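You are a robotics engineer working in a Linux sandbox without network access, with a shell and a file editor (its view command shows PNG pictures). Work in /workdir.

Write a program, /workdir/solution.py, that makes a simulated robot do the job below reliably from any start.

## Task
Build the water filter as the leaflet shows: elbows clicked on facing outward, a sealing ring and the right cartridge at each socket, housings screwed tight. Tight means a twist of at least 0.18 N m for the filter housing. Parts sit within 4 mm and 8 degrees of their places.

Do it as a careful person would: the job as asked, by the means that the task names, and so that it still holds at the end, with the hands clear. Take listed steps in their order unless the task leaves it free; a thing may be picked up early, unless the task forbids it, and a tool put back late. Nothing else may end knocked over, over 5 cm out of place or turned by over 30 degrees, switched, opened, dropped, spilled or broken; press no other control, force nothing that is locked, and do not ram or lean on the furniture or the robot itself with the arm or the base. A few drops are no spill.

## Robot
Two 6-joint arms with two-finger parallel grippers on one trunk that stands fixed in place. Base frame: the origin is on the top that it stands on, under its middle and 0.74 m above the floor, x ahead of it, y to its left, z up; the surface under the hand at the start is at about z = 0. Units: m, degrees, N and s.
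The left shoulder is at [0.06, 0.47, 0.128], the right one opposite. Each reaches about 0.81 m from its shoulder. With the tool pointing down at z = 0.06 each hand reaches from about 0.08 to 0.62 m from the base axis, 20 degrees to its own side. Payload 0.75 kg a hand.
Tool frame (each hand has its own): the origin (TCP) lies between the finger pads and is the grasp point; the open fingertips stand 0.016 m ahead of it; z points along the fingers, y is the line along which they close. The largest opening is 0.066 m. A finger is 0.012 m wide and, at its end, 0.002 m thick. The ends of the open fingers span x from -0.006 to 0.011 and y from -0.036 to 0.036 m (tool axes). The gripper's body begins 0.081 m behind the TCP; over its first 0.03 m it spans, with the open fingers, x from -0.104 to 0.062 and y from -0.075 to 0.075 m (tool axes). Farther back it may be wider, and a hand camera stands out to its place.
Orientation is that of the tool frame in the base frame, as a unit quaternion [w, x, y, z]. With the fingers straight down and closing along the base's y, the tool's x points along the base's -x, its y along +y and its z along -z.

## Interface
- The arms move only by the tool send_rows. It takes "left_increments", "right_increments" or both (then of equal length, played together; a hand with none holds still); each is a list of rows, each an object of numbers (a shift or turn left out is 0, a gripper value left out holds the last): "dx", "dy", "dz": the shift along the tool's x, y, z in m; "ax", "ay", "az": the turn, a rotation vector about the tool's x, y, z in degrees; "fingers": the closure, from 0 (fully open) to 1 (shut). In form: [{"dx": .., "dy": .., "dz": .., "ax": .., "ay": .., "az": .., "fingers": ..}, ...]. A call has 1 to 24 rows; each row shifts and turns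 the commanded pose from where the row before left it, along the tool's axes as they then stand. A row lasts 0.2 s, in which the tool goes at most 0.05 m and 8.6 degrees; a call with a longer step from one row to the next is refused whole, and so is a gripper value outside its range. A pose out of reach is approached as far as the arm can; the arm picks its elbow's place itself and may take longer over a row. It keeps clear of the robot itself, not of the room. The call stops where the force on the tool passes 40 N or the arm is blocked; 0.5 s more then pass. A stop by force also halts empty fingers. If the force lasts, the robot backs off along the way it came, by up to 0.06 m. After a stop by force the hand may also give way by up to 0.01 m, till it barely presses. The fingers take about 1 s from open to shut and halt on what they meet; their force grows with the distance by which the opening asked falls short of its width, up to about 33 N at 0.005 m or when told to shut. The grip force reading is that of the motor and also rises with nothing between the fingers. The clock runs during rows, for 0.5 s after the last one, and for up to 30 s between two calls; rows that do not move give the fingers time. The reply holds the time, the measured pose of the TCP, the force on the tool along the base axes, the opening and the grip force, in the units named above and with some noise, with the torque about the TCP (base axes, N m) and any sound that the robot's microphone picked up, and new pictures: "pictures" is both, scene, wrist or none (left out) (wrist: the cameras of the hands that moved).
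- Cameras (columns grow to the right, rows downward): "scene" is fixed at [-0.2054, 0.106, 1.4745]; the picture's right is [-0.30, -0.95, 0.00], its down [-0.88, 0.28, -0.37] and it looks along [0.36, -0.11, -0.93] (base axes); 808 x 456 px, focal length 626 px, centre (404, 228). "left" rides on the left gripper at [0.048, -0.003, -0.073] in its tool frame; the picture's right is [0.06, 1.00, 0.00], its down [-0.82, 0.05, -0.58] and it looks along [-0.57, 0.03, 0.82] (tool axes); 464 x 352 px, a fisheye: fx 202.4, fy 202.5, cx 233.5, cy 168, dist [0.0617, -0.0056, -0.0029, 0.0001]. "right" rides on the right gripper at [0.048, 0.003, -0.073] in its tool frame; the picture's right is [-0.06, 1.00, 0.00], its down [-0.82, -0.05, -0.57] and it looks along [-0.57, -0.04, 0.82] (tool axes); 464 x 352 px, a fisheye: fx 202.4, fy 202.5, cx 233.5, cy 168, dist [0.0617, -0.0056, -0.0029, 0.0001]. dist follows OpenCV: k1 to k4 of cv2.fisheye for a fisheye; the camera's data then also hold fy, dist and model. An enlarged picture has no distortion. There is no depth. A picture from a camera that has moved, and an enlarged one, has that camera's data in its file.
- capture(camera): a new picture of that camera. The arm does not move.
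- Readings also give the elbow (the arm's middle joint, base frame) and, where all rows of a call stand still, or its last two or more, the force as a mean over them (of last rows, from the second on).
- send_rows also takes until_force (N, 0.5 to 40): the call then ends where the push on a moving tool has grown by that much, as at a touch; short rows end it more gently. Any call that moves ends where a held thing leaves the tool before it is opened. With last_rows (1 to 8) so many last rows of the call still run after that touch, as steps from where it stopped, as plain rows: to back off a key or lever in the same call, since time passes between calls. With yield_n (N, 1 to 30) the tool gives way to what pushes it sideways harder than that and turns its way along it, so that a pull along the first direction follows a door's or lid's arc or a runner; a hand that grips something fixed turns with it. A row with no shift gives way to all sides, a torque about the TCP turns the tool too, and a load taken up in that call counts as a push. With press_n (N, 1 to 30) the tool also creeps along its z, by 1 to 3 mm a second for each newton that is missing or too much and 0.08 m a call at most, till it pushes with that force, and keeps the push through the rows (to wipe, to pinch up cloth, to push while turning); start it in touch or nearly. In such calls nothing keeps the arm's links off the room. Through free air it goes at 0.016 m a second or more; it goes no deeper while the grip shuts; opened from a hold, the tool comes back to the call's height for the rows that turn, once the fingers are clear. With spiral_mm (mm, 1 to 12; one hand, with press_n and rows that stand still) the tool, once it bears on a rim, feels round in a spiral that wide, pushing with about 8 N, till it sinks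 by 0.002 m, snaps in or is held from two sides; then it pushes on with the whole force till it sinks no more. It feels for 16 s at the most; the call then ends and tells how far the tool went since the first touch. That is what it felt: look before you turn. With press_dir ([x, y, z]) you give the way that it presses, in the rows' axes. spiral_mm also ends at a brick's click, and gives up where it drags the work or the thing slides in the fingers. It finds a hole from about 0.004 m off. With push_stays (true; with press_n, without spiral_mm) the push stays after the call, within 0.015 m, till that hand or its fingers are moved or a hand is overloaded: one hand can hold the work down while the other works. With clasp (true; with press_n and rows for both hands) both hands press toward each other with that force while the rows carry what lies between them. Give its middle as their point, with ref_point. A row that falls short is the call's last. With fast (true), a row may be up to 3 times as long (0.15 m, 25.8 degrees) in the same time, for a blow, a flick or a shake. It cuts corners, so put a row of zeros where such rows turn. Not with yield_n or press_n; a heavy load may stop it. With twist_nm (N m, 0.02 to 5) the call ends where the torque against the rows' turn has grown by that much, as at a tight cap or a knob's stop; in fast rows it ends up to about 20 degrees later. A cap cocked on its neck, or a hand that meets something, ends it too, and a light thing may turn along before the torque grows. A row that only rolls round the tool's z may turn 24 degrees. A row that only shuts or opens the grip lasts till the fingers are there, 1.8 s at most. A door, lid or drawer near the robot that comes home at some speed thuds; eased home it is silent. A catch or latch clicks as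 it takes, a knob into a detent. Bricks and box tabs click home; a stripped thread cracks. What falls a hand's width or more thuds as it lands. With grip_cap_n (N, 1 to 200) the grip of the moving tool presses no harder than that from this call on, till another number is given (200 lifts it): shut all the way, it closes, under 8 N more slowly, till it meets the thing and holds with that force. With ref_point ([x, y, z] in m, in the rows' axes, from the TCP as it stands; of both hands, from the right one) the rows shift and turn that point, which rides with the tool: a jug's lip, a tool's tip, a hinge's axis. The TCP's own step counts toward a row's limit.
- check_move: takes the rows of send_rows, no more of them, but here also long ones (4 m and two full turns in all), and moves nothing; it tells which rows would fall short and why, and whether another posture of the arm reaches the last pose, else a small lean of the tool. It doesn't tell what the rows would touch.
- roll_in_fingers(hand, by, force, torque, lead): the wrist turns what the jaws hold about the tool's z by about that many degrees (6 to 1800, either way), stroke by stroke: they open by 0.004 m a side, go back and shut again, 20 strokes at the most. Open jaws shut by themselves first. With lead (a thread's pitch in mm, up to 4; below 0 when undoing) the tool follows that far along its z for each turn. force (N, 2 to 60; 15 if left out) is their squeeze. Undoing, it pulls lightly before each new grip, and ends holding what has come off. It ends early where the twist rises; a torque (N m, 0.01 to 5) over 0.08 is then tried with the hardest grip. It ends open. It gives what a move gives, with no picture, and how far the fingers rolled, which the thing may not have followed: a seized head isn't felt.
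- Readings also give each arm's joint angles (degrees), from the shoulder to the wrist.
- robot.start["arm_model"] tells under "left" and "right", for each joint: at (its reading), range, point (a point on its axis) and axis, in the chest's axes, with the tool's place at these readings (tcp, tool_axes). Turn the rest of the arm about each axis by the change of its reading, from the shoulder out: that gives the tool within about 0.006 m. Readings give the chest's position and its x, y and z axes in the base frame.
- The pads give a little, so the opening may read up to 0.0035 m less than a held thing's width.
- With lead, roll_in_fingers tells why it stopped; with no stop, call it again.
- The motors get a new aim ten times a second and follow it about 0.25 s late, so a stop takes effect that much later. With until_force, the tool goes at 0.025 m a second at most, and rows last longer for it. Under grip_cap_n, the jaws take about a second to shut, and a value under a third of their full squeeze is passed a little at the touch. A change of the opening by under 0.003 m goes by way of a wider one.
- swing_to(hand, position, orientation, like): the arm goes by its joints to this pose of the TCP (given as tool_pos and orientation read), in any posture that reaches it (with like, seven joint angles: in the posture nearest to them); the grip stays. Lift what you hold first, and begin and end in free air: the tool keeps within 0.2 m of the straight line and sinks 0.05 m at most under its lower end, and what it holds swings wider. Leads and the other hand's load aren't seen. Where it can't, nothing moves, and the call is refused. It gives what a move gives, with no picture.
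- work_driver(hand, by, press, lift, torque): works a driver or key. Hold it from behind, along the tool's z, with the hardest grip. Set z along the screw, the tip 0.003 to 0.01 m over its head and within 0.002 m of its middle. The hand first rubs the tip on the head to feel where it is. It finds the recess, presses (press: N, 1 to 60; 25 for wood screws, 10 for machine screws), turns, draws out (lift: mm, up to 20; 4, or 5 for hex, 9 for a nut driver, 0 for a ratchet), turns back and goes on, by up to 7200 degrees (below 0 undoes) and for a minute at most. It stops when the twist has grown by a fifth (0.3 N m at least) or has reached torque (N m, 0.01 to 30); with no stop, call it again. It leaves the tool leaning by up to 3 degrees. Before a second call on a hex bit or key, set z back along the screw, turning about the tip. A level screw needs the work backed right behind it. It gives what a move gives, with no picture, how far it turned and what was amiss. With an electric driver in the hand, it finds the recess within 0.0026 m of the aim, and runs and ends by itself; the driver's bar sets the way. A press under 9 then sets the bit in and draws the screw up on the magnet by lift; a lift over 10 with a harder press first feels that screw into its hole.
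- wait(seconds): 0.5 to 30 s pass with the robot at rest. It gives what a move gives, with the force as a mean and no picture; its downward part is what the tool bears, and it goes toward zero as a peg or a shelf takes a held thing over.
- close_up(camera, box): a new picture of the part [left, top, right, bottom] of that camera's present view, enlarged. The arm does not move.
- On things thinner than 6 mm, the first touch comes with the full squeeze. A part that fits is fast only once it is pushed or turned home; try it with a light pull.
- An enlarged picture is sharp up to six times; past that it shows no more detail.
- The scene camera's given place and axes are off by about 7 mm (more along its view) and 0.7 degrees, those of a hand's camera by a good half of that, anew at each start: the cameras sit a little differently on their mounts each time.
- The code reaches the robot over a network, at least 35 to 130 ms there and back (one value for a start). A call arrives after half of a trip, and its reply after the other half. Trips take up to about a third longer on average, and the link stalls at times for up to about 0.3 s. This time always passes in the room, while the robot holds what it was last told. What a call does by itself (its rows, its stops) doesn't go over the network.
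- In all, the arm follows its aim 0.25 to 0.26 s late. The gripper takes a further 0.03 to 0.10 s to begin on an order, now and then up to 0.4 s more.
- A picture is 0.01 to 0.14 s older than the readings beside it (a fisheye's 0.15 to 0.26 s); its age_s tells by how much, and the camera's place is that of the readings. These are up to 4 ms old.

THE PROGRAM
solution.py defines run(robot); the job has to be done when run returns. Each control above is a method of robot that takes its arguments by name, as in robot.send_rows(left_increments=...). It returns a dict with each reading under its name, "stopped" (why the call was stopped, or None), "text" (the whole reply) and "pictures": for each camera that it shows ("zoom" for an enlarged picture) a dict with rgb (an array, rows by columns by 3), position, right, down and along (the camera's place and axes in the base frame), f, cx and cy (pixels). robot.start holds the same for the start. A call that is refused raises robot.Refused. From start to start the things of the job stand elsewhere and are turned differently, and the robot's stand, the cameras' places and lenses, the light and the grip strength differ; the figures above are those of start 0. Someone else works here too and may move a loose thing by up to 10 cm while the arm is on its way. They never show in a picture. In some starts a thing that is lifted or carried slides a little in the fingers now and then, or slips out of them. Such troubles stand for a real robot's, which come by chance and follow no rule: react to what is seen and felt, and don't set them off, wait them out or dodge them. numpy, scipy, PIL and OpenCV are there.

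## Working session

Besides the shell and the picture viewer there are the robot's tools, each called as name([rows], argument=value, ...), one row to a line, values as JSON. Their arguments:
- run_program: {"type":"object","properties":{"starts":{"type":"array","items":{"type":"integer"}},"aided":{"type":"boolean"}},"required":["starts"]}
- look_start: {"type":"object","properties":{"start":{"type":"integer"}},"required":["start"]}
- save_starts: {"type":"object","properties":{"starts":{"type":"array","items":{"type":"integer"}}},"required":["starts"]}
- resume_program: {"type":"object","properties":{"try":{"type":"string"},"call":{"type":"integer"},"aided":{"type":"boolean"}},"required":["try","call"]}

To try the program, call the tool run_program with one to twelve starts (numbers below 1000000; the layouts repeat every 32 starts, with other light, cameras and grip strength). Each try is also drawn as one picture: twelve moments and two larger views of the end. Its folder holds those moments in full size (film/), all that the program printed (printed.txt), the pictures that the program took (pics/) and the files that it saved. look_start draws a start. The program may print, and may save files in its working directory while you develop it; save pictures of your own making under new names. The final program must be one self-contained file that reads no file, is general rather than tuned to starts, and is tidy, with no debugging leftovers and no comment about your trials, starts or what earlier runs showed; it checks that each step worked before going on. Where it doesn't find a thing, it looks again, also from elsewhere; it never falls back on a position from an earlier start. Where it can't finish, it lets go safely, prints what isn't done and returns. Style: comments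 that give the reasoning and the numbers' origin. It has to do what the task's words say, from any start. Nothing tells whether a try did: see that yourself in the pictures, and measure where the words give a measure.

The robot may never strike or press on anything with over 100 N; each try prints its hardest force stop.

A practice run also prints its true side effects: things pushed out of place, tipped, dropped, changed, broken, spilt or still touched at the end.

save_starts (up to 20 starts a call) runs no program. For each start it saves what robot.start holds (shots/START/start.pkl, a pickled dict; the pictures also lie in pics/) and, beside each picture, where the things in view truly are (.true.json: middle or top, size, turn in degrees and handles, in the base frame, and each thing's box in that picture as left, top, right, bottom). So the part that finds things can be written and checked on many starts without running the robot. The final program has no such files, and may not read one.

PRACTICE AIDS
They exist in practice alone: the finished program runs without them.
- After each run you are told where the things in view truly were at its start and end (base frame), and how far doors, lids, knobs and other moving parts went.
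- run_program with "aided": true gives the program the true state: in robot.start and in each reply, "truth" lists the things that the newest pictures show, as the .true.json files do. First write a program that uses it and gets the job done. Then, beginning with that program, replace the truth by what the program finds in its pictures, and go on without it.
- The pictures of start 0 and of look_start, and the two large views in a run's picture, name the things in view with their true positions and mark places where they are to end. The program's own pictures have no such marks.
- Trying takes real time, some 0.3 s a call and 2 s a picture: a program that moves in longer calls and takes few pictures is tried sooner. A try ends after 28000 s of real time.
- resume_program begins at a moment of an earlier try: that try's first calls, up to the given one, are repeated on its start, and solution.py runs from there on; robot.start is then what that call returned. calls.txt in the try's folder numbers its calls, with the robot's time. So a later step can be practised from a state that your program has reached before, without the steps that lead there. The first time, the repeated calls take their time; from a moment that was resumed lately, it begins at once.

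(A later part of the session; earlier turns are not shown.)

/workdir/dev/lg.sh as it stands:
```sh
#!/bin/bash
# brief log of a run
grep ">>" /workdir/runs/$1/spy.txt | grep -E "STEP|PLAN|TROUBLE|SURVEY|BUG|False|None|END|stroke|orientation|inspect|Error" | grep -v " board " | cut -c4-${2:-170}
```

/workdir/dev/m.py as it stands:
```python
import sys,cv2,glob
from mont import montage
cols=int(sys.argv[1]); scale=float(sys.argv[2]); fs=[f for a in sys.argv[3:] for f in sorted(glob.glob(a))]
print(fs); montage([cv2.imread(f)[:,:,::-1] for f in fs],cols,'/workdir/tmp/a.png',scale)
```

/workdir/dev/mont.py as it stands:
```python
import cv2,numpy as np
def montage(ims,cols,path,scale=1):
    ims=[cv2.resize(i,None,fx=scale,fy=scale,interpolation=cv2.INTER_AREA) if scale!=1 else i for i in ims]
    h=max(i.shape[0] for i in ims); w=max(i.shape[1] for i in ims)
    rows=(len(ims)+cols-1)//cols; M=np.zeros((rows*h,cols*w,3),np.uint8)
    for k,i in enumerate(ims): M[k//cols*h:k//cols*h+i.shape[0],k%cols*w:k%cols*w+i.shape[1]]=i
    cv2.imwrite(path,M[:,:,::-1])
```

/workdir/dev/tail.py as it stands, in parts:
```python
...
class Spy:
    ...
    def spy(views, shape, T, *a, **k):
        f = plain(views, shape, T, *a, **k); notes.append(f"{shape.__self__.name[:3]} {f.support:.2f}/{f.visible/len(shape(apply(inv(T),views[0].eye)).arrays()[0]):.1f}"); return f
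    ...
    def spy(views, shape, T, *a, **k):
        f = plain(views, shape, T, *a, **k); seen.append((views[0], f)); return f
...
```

```bash
cd /workdir/dev; ./lg.sh 029_start0; echo; ./lg.sh 029_start7
```

```text
13 TROUBLE the left arm cannot reach there
74 SURVEY 17s missing [] leaflet True [True, True] base [255.2   7.6] 166.3
74 STEP blue elbow t=118.5 real=116 cpu=21
81 orientation 0.86 3
81 inspect blue elbow [ 3.3  7.9 -1.7]mm [ 4.9 -5.4  4. ]deg tilt 93 mid [ 365.4 -181.2    8. ]
81 PLAN blue elbow [ 365.4 -181.2    8. ] tilt 93 cost 9.3 right lean 8 grip 90 stage [ 119.5 -141.6    9.3] 90 5s
90 TROUBLE the right hand met something
132 SURVEY 12s missing [] leaflet True [True, True] base [255.1   8.2] 166.2
132 STEP blue elbow t=249.4 real=243 cpu=51
138 orientation 0.89 3
138 inspect blue elbow [2.7 6.  1.3]mm [-4.   0.3 -1.4]deg tilt 93 mid [ 365.2 -181.2    9.3]
138 PLAN blue elbow [ 365.2 -181.2    9.3] tilt 93 cost 9.3 right lean 8 grip 90 stage [ 183.  -129.3    9.3] 90 4s
148 TROUBLE the right hand met something
189 SURVEY 18s missing [] leaflet True [True, True] base [254.8   8.1] 166.3
189 STEP blue elbow t=362.0 real=357 cpu=85
198 orientation 0.88 3
198 inspect blue elbow [3.2 7.5 4. ]mm [-8.7  6.1  3.1]deg tilt 92 mid [ 365.3 -180.2   10.2]
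198 PLAN blue elbow [ 365.3 -180.2   10.2] tilt 92 cost 9.1 right lean 6 grip 90 stage [ 183.  -129.3    9.3] 90 5s
225 PLAN blue elbow [ 200.1 -124.8   11.2] tilt 92 cost 6.4 right lean 42 grip 50 stage [ 232.5 -123.3    0. ] 0 4s
251 PLAN blue elbow [ 230.  -127.7   20.6] tilt 1 cost 1.6 right lean 11 grip 10  0s
286 STEP green elbow t=541.5 real=535 cpu=115
294 orientation 0.99 3
294 inspect green elbow [ 7.5 -8.9  5.1]mm [-2.6 -4.2 -2. ]deg tilt 1 mid [ 303.  -409.2   32.5]
294 PLAN green elbow [ 303.  -409.2   32.5] tilt 1 cost 1.5 right lean 1 grip 0  0s
332 STEP sealing ring t=617.8 real=617 cpu=130
332 PLAN sealing ring [291.  391.6  23.5] tilt 0 cost 2.8 left lean 0 grip 0  0s
374 STEP sealing ring t=678.6 real=681 cpu=134
374 PLAN sealing ring [264.4 312.4  21.2] tilt 1 cost 3.0 left lean 1 grip 0  0s
410 STEP sealing ring t=724.3 real=731 cpu=138
410 PLAN sealing ring [238.2 233.5  21. ] tilt 1 cost 3.1 left lean 1 grip 0  0s
448 STEP sediment cartridge t=766.2 real=781 cpu=141
448 PLAN sediment cartridge [337.4 297.1  63.4] tilt 2 cost 1.6 left lean 8 grip 10  1s
489 STEP carbon cartridge t=814.6 real=839 cpu=145
489 PLAN carbon cartridge [411.5 181.2  61.8] tilt 1 cost 1.5 left lean 1 grip 0  1s
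492 TROUBLE the carbon cartridge has been moved
533 SURVEY 10s missing [] leaflet True [True, True] base [254.5   8.2] 166.5
533 STEP carbon cartridge t=889.9 real=906 cpu=157
533 PLAN carbon cartridge [404.8 179.9  62.1] tilt 1 cost 1.5 left lean 1 grip 0  1s
576 STEP membrane cartridge t=950.0 real=967 cpu=161
576 PLAN membrane cartridge [422.1 341.4  64.7] tilt 1 cost 1.5 left lean 1 grip 0  0s
620 STEP filter housing t=1009.7 real=1026 cpu=165
620 PLAN filter housing [ 429.9 -253.7   73.2] tilt 2 cost 1.6 right lean 8 grip 10  1s
667 stroke right 19 lean 0
748 STEP filter housing t=1252.9 real=1342 cpu=172
748 PLAN filter housing [ 430.8 -358.2   73.8] tilt 1 cost 1.6 right lean 9 grip 10  1s
793 stroke right 19 lean 0
852 STEP filter housing t=1449.4 real=1574 cpu=177
858 orientation 0.82 3
858 inspect filter housing [ 0.6  2.  -1.4]mm [-0.2 -0.2 -0.2]deg tilt 90 mid [ 532.2 -522.1   22.9]
858 PLAN filter housing [ 532.2 -522.1   22.9] tilt 90 cost 6.4 right lean 0 grip 90 stage [  35.8 -230.6   27.7] 90 2s
885 PLAN filter housing [  75.2 -183.6   33.9] tilt 91 cost 4.4 left lean 31 grip 60  2s
951 stroke right 19 lean 0
1006 END t=1758.4 real=1946 cpu=193

76 SURVEY 16s missing [] leaflet True [True, True] base [192.8 -48.5] 67.1
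76 STEP blue elbow t=121.1 real=119 cpu=21
83 orientation 0.14 3
83 TROUBLE the blue elbow is not where it was
123 SURVEY 15s missing [] leaflet True [True, True] base [193.8 -47.8] 67.1
123 STEP blue elbow t=235.4 real=232 cpu=49
130 orientation 0.96 3
130 inspect blue elbow [1.8 2.8 0.6]mm [ 22.  -10.4  -2. ]deg tilt 93 mid [ 117.9 -241.4   10.2]
130 PLAN blue elbow [ 117.9 -241.4   10.2] tilt 93 cost 10.7 right lean 6 grip 90 stage [333.  -92.    9.3] 90 3s
156 PLAN blue elbow [350.7 -95.3  10.5] tilt 92 cost 6.7 right lean 32 grip 60 stage [ 442.5 -123.3    0. ] 0 2s
178 PLAN blue elbow [ 439.8 -125.7   19. ] tilt 1 cost 1.5 right lean 1 grip 0  0s
217 STEP green elbow t=394.9 real=388 cpu=70
226 orientation 0.93 3
226 inspect green elbow [5.2 3.3 3.5]mm [ 6.5 -9.2 -4.1]deg tilt 1 mid [ 210.4 -380.2   19.1]
226 PLAN green elbow [ 210.4 -380.2   19.1] tilt 1 cost 2.2 right lean 1 grip 0  0s
259 STEP sealing ring t=471.5 real=463 cpu=86
259 PLAN sealing ring [290.9 173.3  22.5] tilt 1 cost 2.9 left lean 1 grip 0  1s
293 STEP sealing ring t=514.0 real=509 cpu=90
293 PLAN sealing ring [286.1 255.3  22.5] tilt 1 cost 3.1 left lean 11 grip 10  0s
330 STEP sealing ring t=560.9 real=560 cpu=93
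330 PLAN sealing ring [281.6 337.6  22.3] tilt 1 cost 3.3 left lean 10 grip 10  0s
366 STEP membrane cartridge t=606.0 real=610 cpu=95
366 PLAN membrane cartridge [354.4 348.2  65.7] tilt 1 cost 1.5 left lean 1 grip 0  1s
402 STEP carbon cartridge t=651.8 real=665 cpu=99
402 PLAN carbon cartridge [367.1  57.9  15.2] tilt 91 cost 4.4 right lean 31 grip 60  3s
442 STEP sediment cartridge t=711.0 real=735 cpu=106
442 PLAN sediment cartridge [372.3 244.7  66.1] tilt 1 cost 1.8 left lean 19 grip 20  1s
485 STEP filter housing t=767.6 real=802 cpu=112
485 PLAN filter housing [ 369.4 -215.7   75. ] tilt 1 cost 1.8 right lean 19 grip 20  1s
499 base sup 1.00 n47 None 
505 base sup 0.98 n44 None 
533 stroke left 19 lean 0
589 STEP filter housing t=979.1 real=1052 cpu=122
589 PLAN filter housing [ 367.2 -425.3   76.3] tilt 0 cost 1.5 right lean 0 grip 0  0s
634 stroke right 19 lean 0
694 STEP filter housing t=1184.5 real=1325 cpu=129
694 PLAN filter housing [ 430.1 -323.1   75.7] tilt 0 cost 1.5 right lean 0 grip 0  1s
711 base sup 0.88 n36 None 
737 stroke right 19 lean 0
797 END t=1386.7 real=1571 cpu=135
```

```bash
cd /workdir/dev; awk '/^#8[1-9] |^#9[0-3] |^>> 8[1-9] |^>> 9[0-3] /' ../runs/029_start0/spy.txt | cut -c1-220; echo; awk '/^#14[1-9] |^>> 14[1-9] /' ../runs/029_start0/spy.txt | cut -c1-220; echo; awk '/^#(20[0-9]|21[0-4]) |^>> (20[0-9]|21[0-4]) /' ../runs/029_start0/spy.txt | cut -c1-220; ls ../runs/029_start0 | grep -E "^o0(08|14|20|21)"
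```

```text
#81 t=149.4 close_up {'camera': 'right', 'box': [174, 10, 309, 124]}  F M w= 
>> 81 orientation 0.86 3
>> 81 inspect blue elbow [ 3.3  7.9 -1.7]mm [ 4.9 -5.4  4. ]deg tilt 93 mid [ 365.4 -181.2    8. ]
>> 81 PLAN blue elbow [ 365.4 -181.2    8. ] tilt 93 cost 9.3 right lean 8 grip 90 stage [ 119.5 -141.6    9.3] 90 5s
#82 t=167.5 send_rows {'right_increments': 2, 'grip_cap_n': 200} [0.322, -0.2261, 0.0653] F[0.1, 1.2, -1.1] M[-0.07, -0.03, -0.11] w=0.0502 
#83 t=173.0 send_rows {'right_increments': 24} [0.3357, -0.168, 0.1773] F[-2.3, -3.6, -1.3] M[-0.01, -0.07, 0.02] w=0.0502 
#84 t=174.2 send_rows {'right_increments': 2} [0.3356, -0.1668, 0.1793] F[-3.2, -2.8, -1.0] M[0.07, -0.03, 0.02] w=0.0502 
#85 t=174.2 capture {'camera': 'right'}  F M w= taken
>> 85 around fil 0.00/0.0 fil 0.69/0.4
#86 t=176.1 send_rows {'right_increments': 6} [0.3515, -0.1781, 0.0798] F[0.5, 0.7, 2.1] M[-0.06, 0.05, 0.03] w=0.0502 
#87 t=176.1 close_up {'camera': 'right', 'box': [192, 63, 289, 162]}  F M w= 
>> 87 see True sup 0.99 n159 [-2.6 -2.8 -3.5]mm [1.3 0.3 0.6]deg
#88 t=178.5 send_rows {'right_increments': 7} [0.3501, -0.188, 0.0466] F[0.3, -0.2, 1.6] M[-0.07, 0.06, -0.01] w=0.0502 
#89 t=178.5 close_up {'camera': 'right', 'box': [186, 79, 286, 179]}  F M w= 
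>> 89 see True sup 0.98 n157 [ 1.2  1.1 -0.1]mm [0.6 0.4 0.1]deg
#90 t=180.5 send_rows {'right_increments': 6} [0.3539, -0.187, 0.029] F[-5.7, -4.2, 18.6] M[-0.59, 0.32, -0.09] w=0.0508 
>> 90 TROUBLE the right hand met something
>> 90 RECOVER
#91 t=181.5 send_rows {'left_increments': 2, 'grip_cap_n': 200} [0.2494, 0.4057, 0.3019] F[0.1, -0.1, 0.3] M[0.0, 0.05, 0.01] w=0.0662 
#92 t=182.5 send_rows {'left_increments': 2, 'grip_cap_n': 200} [0.2494, 0.4057, 0.302] F[0.5, -0.9, 0.9] M[0.03, -0.01, -0.02] w=0.0662 
#93 t=183.7 send_rows {'right_increments': 2, 'grip_cap_n': 200} [0.356, -0.1816, 0.0298] F[0.4, 2.9, 13.7] M[-0.47, 0.17, 0.02] w=0.0644 

#141 t=294.7 send_rows {'right_increments': 7} [0.3393, -0.1711, 0.1816] F[0.7, 0.2, -1.3] M[-0.03, -0.04, -0.03] w=0.0501 
#142 t=294.7 capture {'camera': 'right'}  F M w= taken
>> 142 around fil 0.69/0.5 fil 0.56/0.0
#143 t=296.8 send_rows {'right_increments': 6} [0.353, -0.1796, 0.0788] F[-0.9, -0.7, 0.2] M[0.05, -0.02, 0.01] w=0.0501 
#144 t=296.8 close_up {'camera': 'right', 'box': [192, 66, 289, 164]}  F M w= 
>> 144 see True sup 0.99 n157 [-1.8 -2.8 -3.1]mm [ 1.2 -0.1  0.6]deg
#145 t=299.1 send_rows {'right_increments': 7} [0.3478, -0.186, 0.0452] F[0.0, 0.7, 1.8] M[-0.07, 0.06, 0.0] w=0.0501 
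#146 t=300.1 send_rows {'right_increments': 2} [0.3515, -0.1878, 0.0442] F[-3.4, -2.3, -0.4] M[0.06, -0.03, 0.02] w=0.0501 
#147 t=300.1 close_up {'camera': 'right', 'box': [187, 81, 289, 182]}  F M w= 
>> 147 see True sup 0.98 n154 [1.5 1.5 0.7]mm [ 0.4 -0.2  0.1]deg
#148 t=302.3 send_rows {'right_increments': 6} [0.3533, -0.1858, 0.0293] F[-5.2, -3.6, 19.9] M[-0.62, 0.35, -0.07] w=0.0509 
>> 148 TROUBLE the right hand met something
>> 148 RECOVER
#149 t=303.3 send_rows {'left_increments': 2, 'grip_cap_n': 200} [0.2536, 0.4035, 0.2944] F[-0.3, -0.2, -0.7] M[-0.03, -0.01, -0.02] w=0.0662 

#200 t=425.6 send_rows {'right_increments': 18} [0.3392, -0.1722, 0.1797] F[-2.4, -3.1, -1.7] M[0.08, 0.02, 0.0] w=0.0496 
#201 t=425.6 capture {'camera': 'right'}  F M w= taken
>> 201 around fil 0.71/0.0 fil 0.67/0.5
#202 t=427.6 send_rows {'right_increments': 6} [0.3524, -0.1803, 0.0811] F[0.3, 0.3, 2.1] M[-0.08, 0.04, 0.04] w=0.0496 
#203 t=427.6 close_up {'camera': 'right', 'box': [192, 63, 287, 161]}  F M w= 
>> 203 see True sup 0.97 n154 [-1.7 -3.6 -2.4]mm [-0.1 -0.3 -0.4]deg
#204 t=430.1 send_rows {'right_increments': 7} [0.3513, -0.1858, 0.0456] F[-0.3, -0.1, 1.9] M[-0.03, 0.11, -0.05] w=0.0496 
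#205 t=431.1 send_rows {'right_increments': 2} [0.351, -0.1891, 0.0453] F[3.5, 3.9, -1.3] M[-0.07, 0.07, -0.01] w=0.0496 
#206 t=432.1 send_rows {'right_increments': 2} [0.3506, -0.1887, 0.0453] F[-1.8, -1.9, 0.7] M[0.01, -0.02, 0.03] w=0.0496 
#207 t=433.1 send_rows {'right_increments': 2} [0.35, -0.1863, 0.0445] F[-2.4, -2.4, 0.2] M[0.04, -0.1, 0.0] w=0.0496 
#208 t=433.1 close_up {'camera': 'right', 'box': [187, 75, 289, 178]}  F M w= 
>> 208 see True sup 0.99 n157 [0.8 1.3 1. ]mm [ 0.  -0.3  0.2]deg
#209 t=435.1 send_rows {'right_increments': 6} [0.3569, -0.1834, 0.025] F[-0.5, 1.3, 4.1] M[-0.12, 0.06, -0.04] w=0.0495 
#210 t=436.3 send_rows {'right_increments': 3} [0.3566, -0.1835, 0.0242] F[3.8, 7.0, 11.3] M[-0.37, 0.0, 0.05] w=0.049 
#211 t=437.5 send_rows {'right_increments': 3} [0.3534, -0.1912, 0.0201] F[1.7, 5.7, 7.2] M[-0.16, -0.07, 0.04] w=0.049 
#212 t=438.5 send_rows {'right_increments': 2} [0.3533, -0.1911, 0.0202] F[-1.8, 0.1, 3.6] M[-0.13, 0.04, -0.04] w=0.0493 
#213 t=439.9 send_rows {'right_increments': 2, 'grip_cap_n': 200} [0.3546, -0.1924, 0.0198] F[-0.3, 0.0, 3.0] M[-0.06, 0.09, -0.05] w=0.0304 
#214 t=441.9 send_rows {'right_increments': 7} [0.3509, -0.1935, 0.0567] F[0.2, -0.4, -2.5] M[0.09, -0.09, 0.02] w=0.0304 
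o0081_inspect0.jpg
o0081_inspect1.jpg
o0081_inspect2.jpg
o0087_see.jpg
o0089_see.jpg
o0144_see.jpg
o0147_see.jpg
o0203_see.jpg
o0208_see.jpg
o0215_held.jpg
o0217_held.jpg
o0219_held.jpg
```

```bash
cd /workdir/dev; R=../runs/029_start0; python3 m.py 3 0.8 $R/o0087_see.jpg $R/o0089_see.jpg $R/o0208_see.jpg $R/o0081_inspect1.jpg $R/o0215_held.jpg $(ls $R/pics/*_right.png | sed -n '28p') >/dev/null; ls $R/pics | head -5; sed -n 1,200p $R/spy.txt | grep -E "board right" | head
```

```text
000_left.json
000_left.png
000_right.json
000_right.png
000_scene.json
>> 74 board right [-4.4  0.4  1.9]mm [ 0.1 -0.2 -0.4]deg
>> 74 board right None
>> 74 board right [4.6 0.5 0.9]mm [-0.  -0.1 -0.2]deg
>> 74 board right None
>> 74 board right [-1.4 -1.3  1. ]mm [-0.2  0.1 -0. ]deg
>> 74 board right [0.1 2.1 1.3]mm [ 0.2  0.1 -0.1]deg
>> 74 board right [1.9 1.6 1.5]mm [ 0.3  0.  -0. ]deg
>> 74 board right [-1.  -2.5 -1.4]mm [-0.3  0.1  0.1]deg
>> 132 board right [ 1.   1.4 -0.4]mm [ 0.   0.1 -0. ]deg
>> 132 board right [-0.2 -1.3 -1.1]mm [ 0.1  0.1 -0. ]deg
```

View /workdir/tmp/a.png

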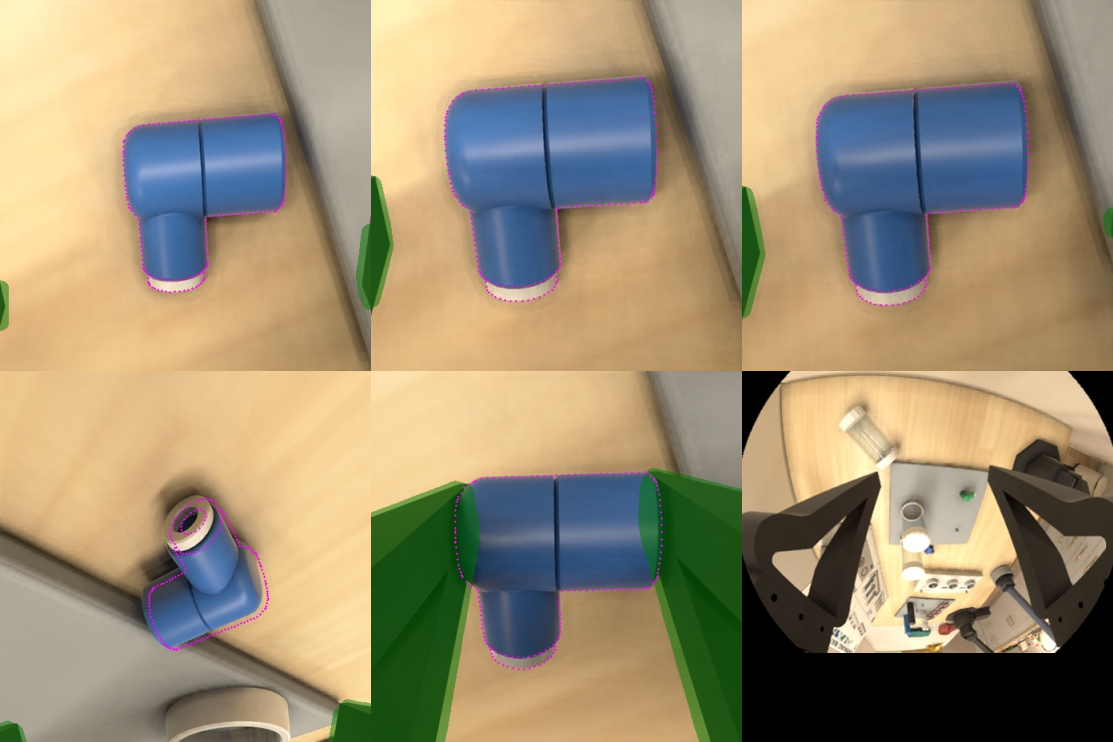

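```bash
cd /workdir/dev; cat > fo.py <<'E'
import re,sys,numpy as np
lo,hi=(int(sys.argv[2]),int(sys.argv[3])) if len(sys.argv)>3 else (0,99999); lim=float(sys.argv[4]) if len(sys.argv)>4 else 9
for l in open(f'/workdir/runs/{sys.argv[1]}/spy.txt'):
    m=re.match(r'#(\d+) .* F\[(.*?)\]',l)
    if m and lo<=int(m[1])<=hi:
        F=np.array(m[2].split(','),float)
        if np.hypot(*F[:2])>1.3*lim or abs(F[2])>lim or ('heard' in l): print(l.strip()[:200])
E
python3 fo.py 029_start0 332 620 7; grep -E "^>> (33[2-9]|34[0-9]|37[4-9]|38[0-9]|41[0-9]|42[0-5]|44[8-9]|45[0-9]|46[0-3]|492) " ../runs/029_start0/spy.txt | grep -v " base " | cut -c1-150
```

```text
#352 t=658.1 send_rows {'left_increments': 24} [0.3331, -0.0307, 0.0906] F[5.2, -7.8, 0.2] M[0.06, 0.0, -0.02] w=0.0539
#362 t=666.3 send_rows {'left_increments': 2} [0.3323, -0.0287, 0.0714] F[4.7, -7.9, -0.3] M[0.05, 0.08, -0.05] w=0.0539
#384 t=696.5 send_rows {'left_increments': 2, 'grip_cap_n': 200} [0.2571, 0.308, 0.0348] F[0.6, -0.5, 11.2] M[0.34, 0.19, 0.24] w=0.0552
#466 t=790.9 send_rows {'left_increments': 5} [0.3286, -0.0304, 0.1615] F[5.2, -8.0, 1.6] M[0.09, 0.02, 0.05] w=0.0305
#477 t=801.3 send_rows {'left_increments': 3} [0.3309, -0.03, 0.1466] F[4.7, -9.0, 1.3] M[0.03, 0.09, 0.0] w=0.0305
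#571 t=945.1 send_rows {'left_increments': 5, 'press_n': 4} [0.2461, -0.009, 0.1265] F[0.5, -1.3, 10.7] M[0.24, 0.02, 0.0] w=0.0299
#615 t=1004.6 send_rows {'left_increments': 5, 'press_n': 4} [0.1618, 0.0103, 0.1273] F[-1.1, 0.8, 7.6] M[0.18, 0.08, -0.01] w=0.0301
>> 332 see True sup 0.99 n144 [ 0.1  0.  -0.2]mm [-0.9  0.6 -0.4]deg
>> 332 SEATED green elbow True
>> 332 STEP sealing ring t=617.8 real=617 cpu=130
>> 332 PLAN sealing ring [291.  391.6  23.5] tilt 0 cost 2.8 left lean 0 grip 0  0s
>> 336 around sed 0.97/1.0 car 1.00/0.0 mem 1.00/0.8
>> 338 see True sup 1.00 n165 [ 4.  -3.1  4.5]mm [0.  0.5 0. ]deg
>> 342 see True sup 1.00 n164 [ 1.6 -1.   0.5]mm [-0.2 -0.   0. ]deg
>> 347 held True sup 1.00 n145 tool-in-part [-0.3  0.   1.1] [ 0.6  0.1 -0. ] w 0.0543 
>> 374 see True sup 1.00 n74 [ 1.1  0.4 -2.3]mm [ 0.4 -0.7  0. ]deg
>> 374 SEATED sealing ring True
>> 374 STEP sealing ring t=678.6 real=681 cpu=134
>> 374 PLAN sealing ring [264.4 312.4  21.2] tilt 1 cost 3.0 left lean 1 grip 0  0s
>> 378 around sed 0.86/1.0 car 1.00/0.8 mem 0.00/0.0
>> 380 see True sup 1.00 n164 [ 4.5 -5.3  7.1]mm [-0.6  0.5  0. ]deg
>> 382 see True sup 1.00 n163 [ 1.1 -0.6 -0.1]mm [-0.2 -0.1  0. ]deg
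>> 386 held True sup 0.99 n144 tool-in-part [-0.6 -0.1 -0.1] [-0.3 -0.2  0. ] w 0.0554 
>> 389 held True sup 1.00 n145 tool-in-part [ 0.  0. -0.] [-0.   0.1  0. ] w 0.0554 
>> 410 see True sup 1.00 n75 [-0.3 -0.7 -1.1]mm [-0.7  0.5  0. ]deg
>> 410 SEATED sealing ring True
>> 410 STEP sealing ring t=724.3 real=731 cpu=138
>> 410 PLAN sealing ring [238.2 233.5  21. ] tilt 1 cost 3.1 left lean 1 grip 0  0s
>> 413 around sed 0.97/1.0 car 0.00/0.0 mem 1.00/0.7
>> 415 see True sup 1.00 n164 [-2.  -1.   5.7]mm [ 0.4  1.5 -0. ]deg
>> 418 see True sup 1.00 n164 [ 0.6 -1.2  0.5]mm [-0.1  0.   0. ]deg
>> 423 held True sup 1.00 n144 tool-in-part [1.5 0.  0.8] [0.8 0.5 0. ] w 0.0553 
>> 448 see True sup 1.00 n66 [ 1.2  0.7 -0.5]mm [ 0.2 -0.1  0. ]deg
>> 448 SEATED sealing ring True
>> 448 STEP sediment cartridge t=766.2 real=781 cpu=141
>> 448 PLAN sediment cartridge [337.4 297.1  63.4] tilt 2 cost 1.6 left lean 8 grip 10  1s
>> 451 around sed 0.95/1.0 car 0.97/0.6 mem 1.00/0.8
>> 453 see True sup 0.95 n169 [-2.8 -0.6  1.9]mm [-0.5 -1.1 -0. ]deg
>> 455 see True sup 0.97 n172 [ 0.6 -1.   0.3]mm [-0.1 -0.1  0. ]deg
>> 459 held True sup 0.97 n132 tool-in-part [ 0.3 -0.1  0.2] [-0.   0.1  0. ] w 0.0305 
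>> 462 held True sup 0.93 n128 tool-in-part [ 0.2  0.  -0.2] [-0.  -0.1  0. ] w 0.0305 
>> 492 TROUBLE the carbon cartridge has been moved
>> 492 around car 0.41/1.0
>> 492 RECOVER
```

```bash
cd /workdir/dev; R=../runs/029_start0; grep -E "^#38[1-6] " $R/spy.txt | cut -c1-200; python3 m.py 3 0.8 $R/o0342_see.jpg $R/o0382_see.jpg $R/o0418_see.jpg $R/o0347_held.jpg $R/o0386_held.jpg $R/o0423_held.jpg >/dev/null
```

```text
#381 t=692.8 send_rows {'left_increments': 6} [0.256, 0.3092, 0.0606] F[-0.2, -0.8, 1.3] M[0.07, 0.07, 0.0] w=0.0661 
#382 t=692.8 close_up {'camera': 'left', 'box': [175, 61, 301, 184]}  F M w= 
#383 t=694.8 send_rows {'left_increments': 6} [0.2572, 0.3083, 0.0351] F[-0.4, 0.0, 1.5] M[0.06, 0.07, -0.03] w=0.0661 
#384 t=696.5 send_rows {'left_increments': 2, 'grip_cap_n': 200} [0.2571, 0.308, 0.0348] F[0.6, -0.5, 11.2] M[0.34, 0.19, 0.24] w=0.0552 
#385 t=698.5 send_rows {'left_increments': 7} [0.2553, 0.3074, 0.0737] F[0.2, -1.0, -3.1] M[-0.07, -0.08, 0.03] w=0.0554 
#386 t=698.5 close_up {'camera': 'left', 'box': [159, 66, 315, 213]}  F M w= 
```

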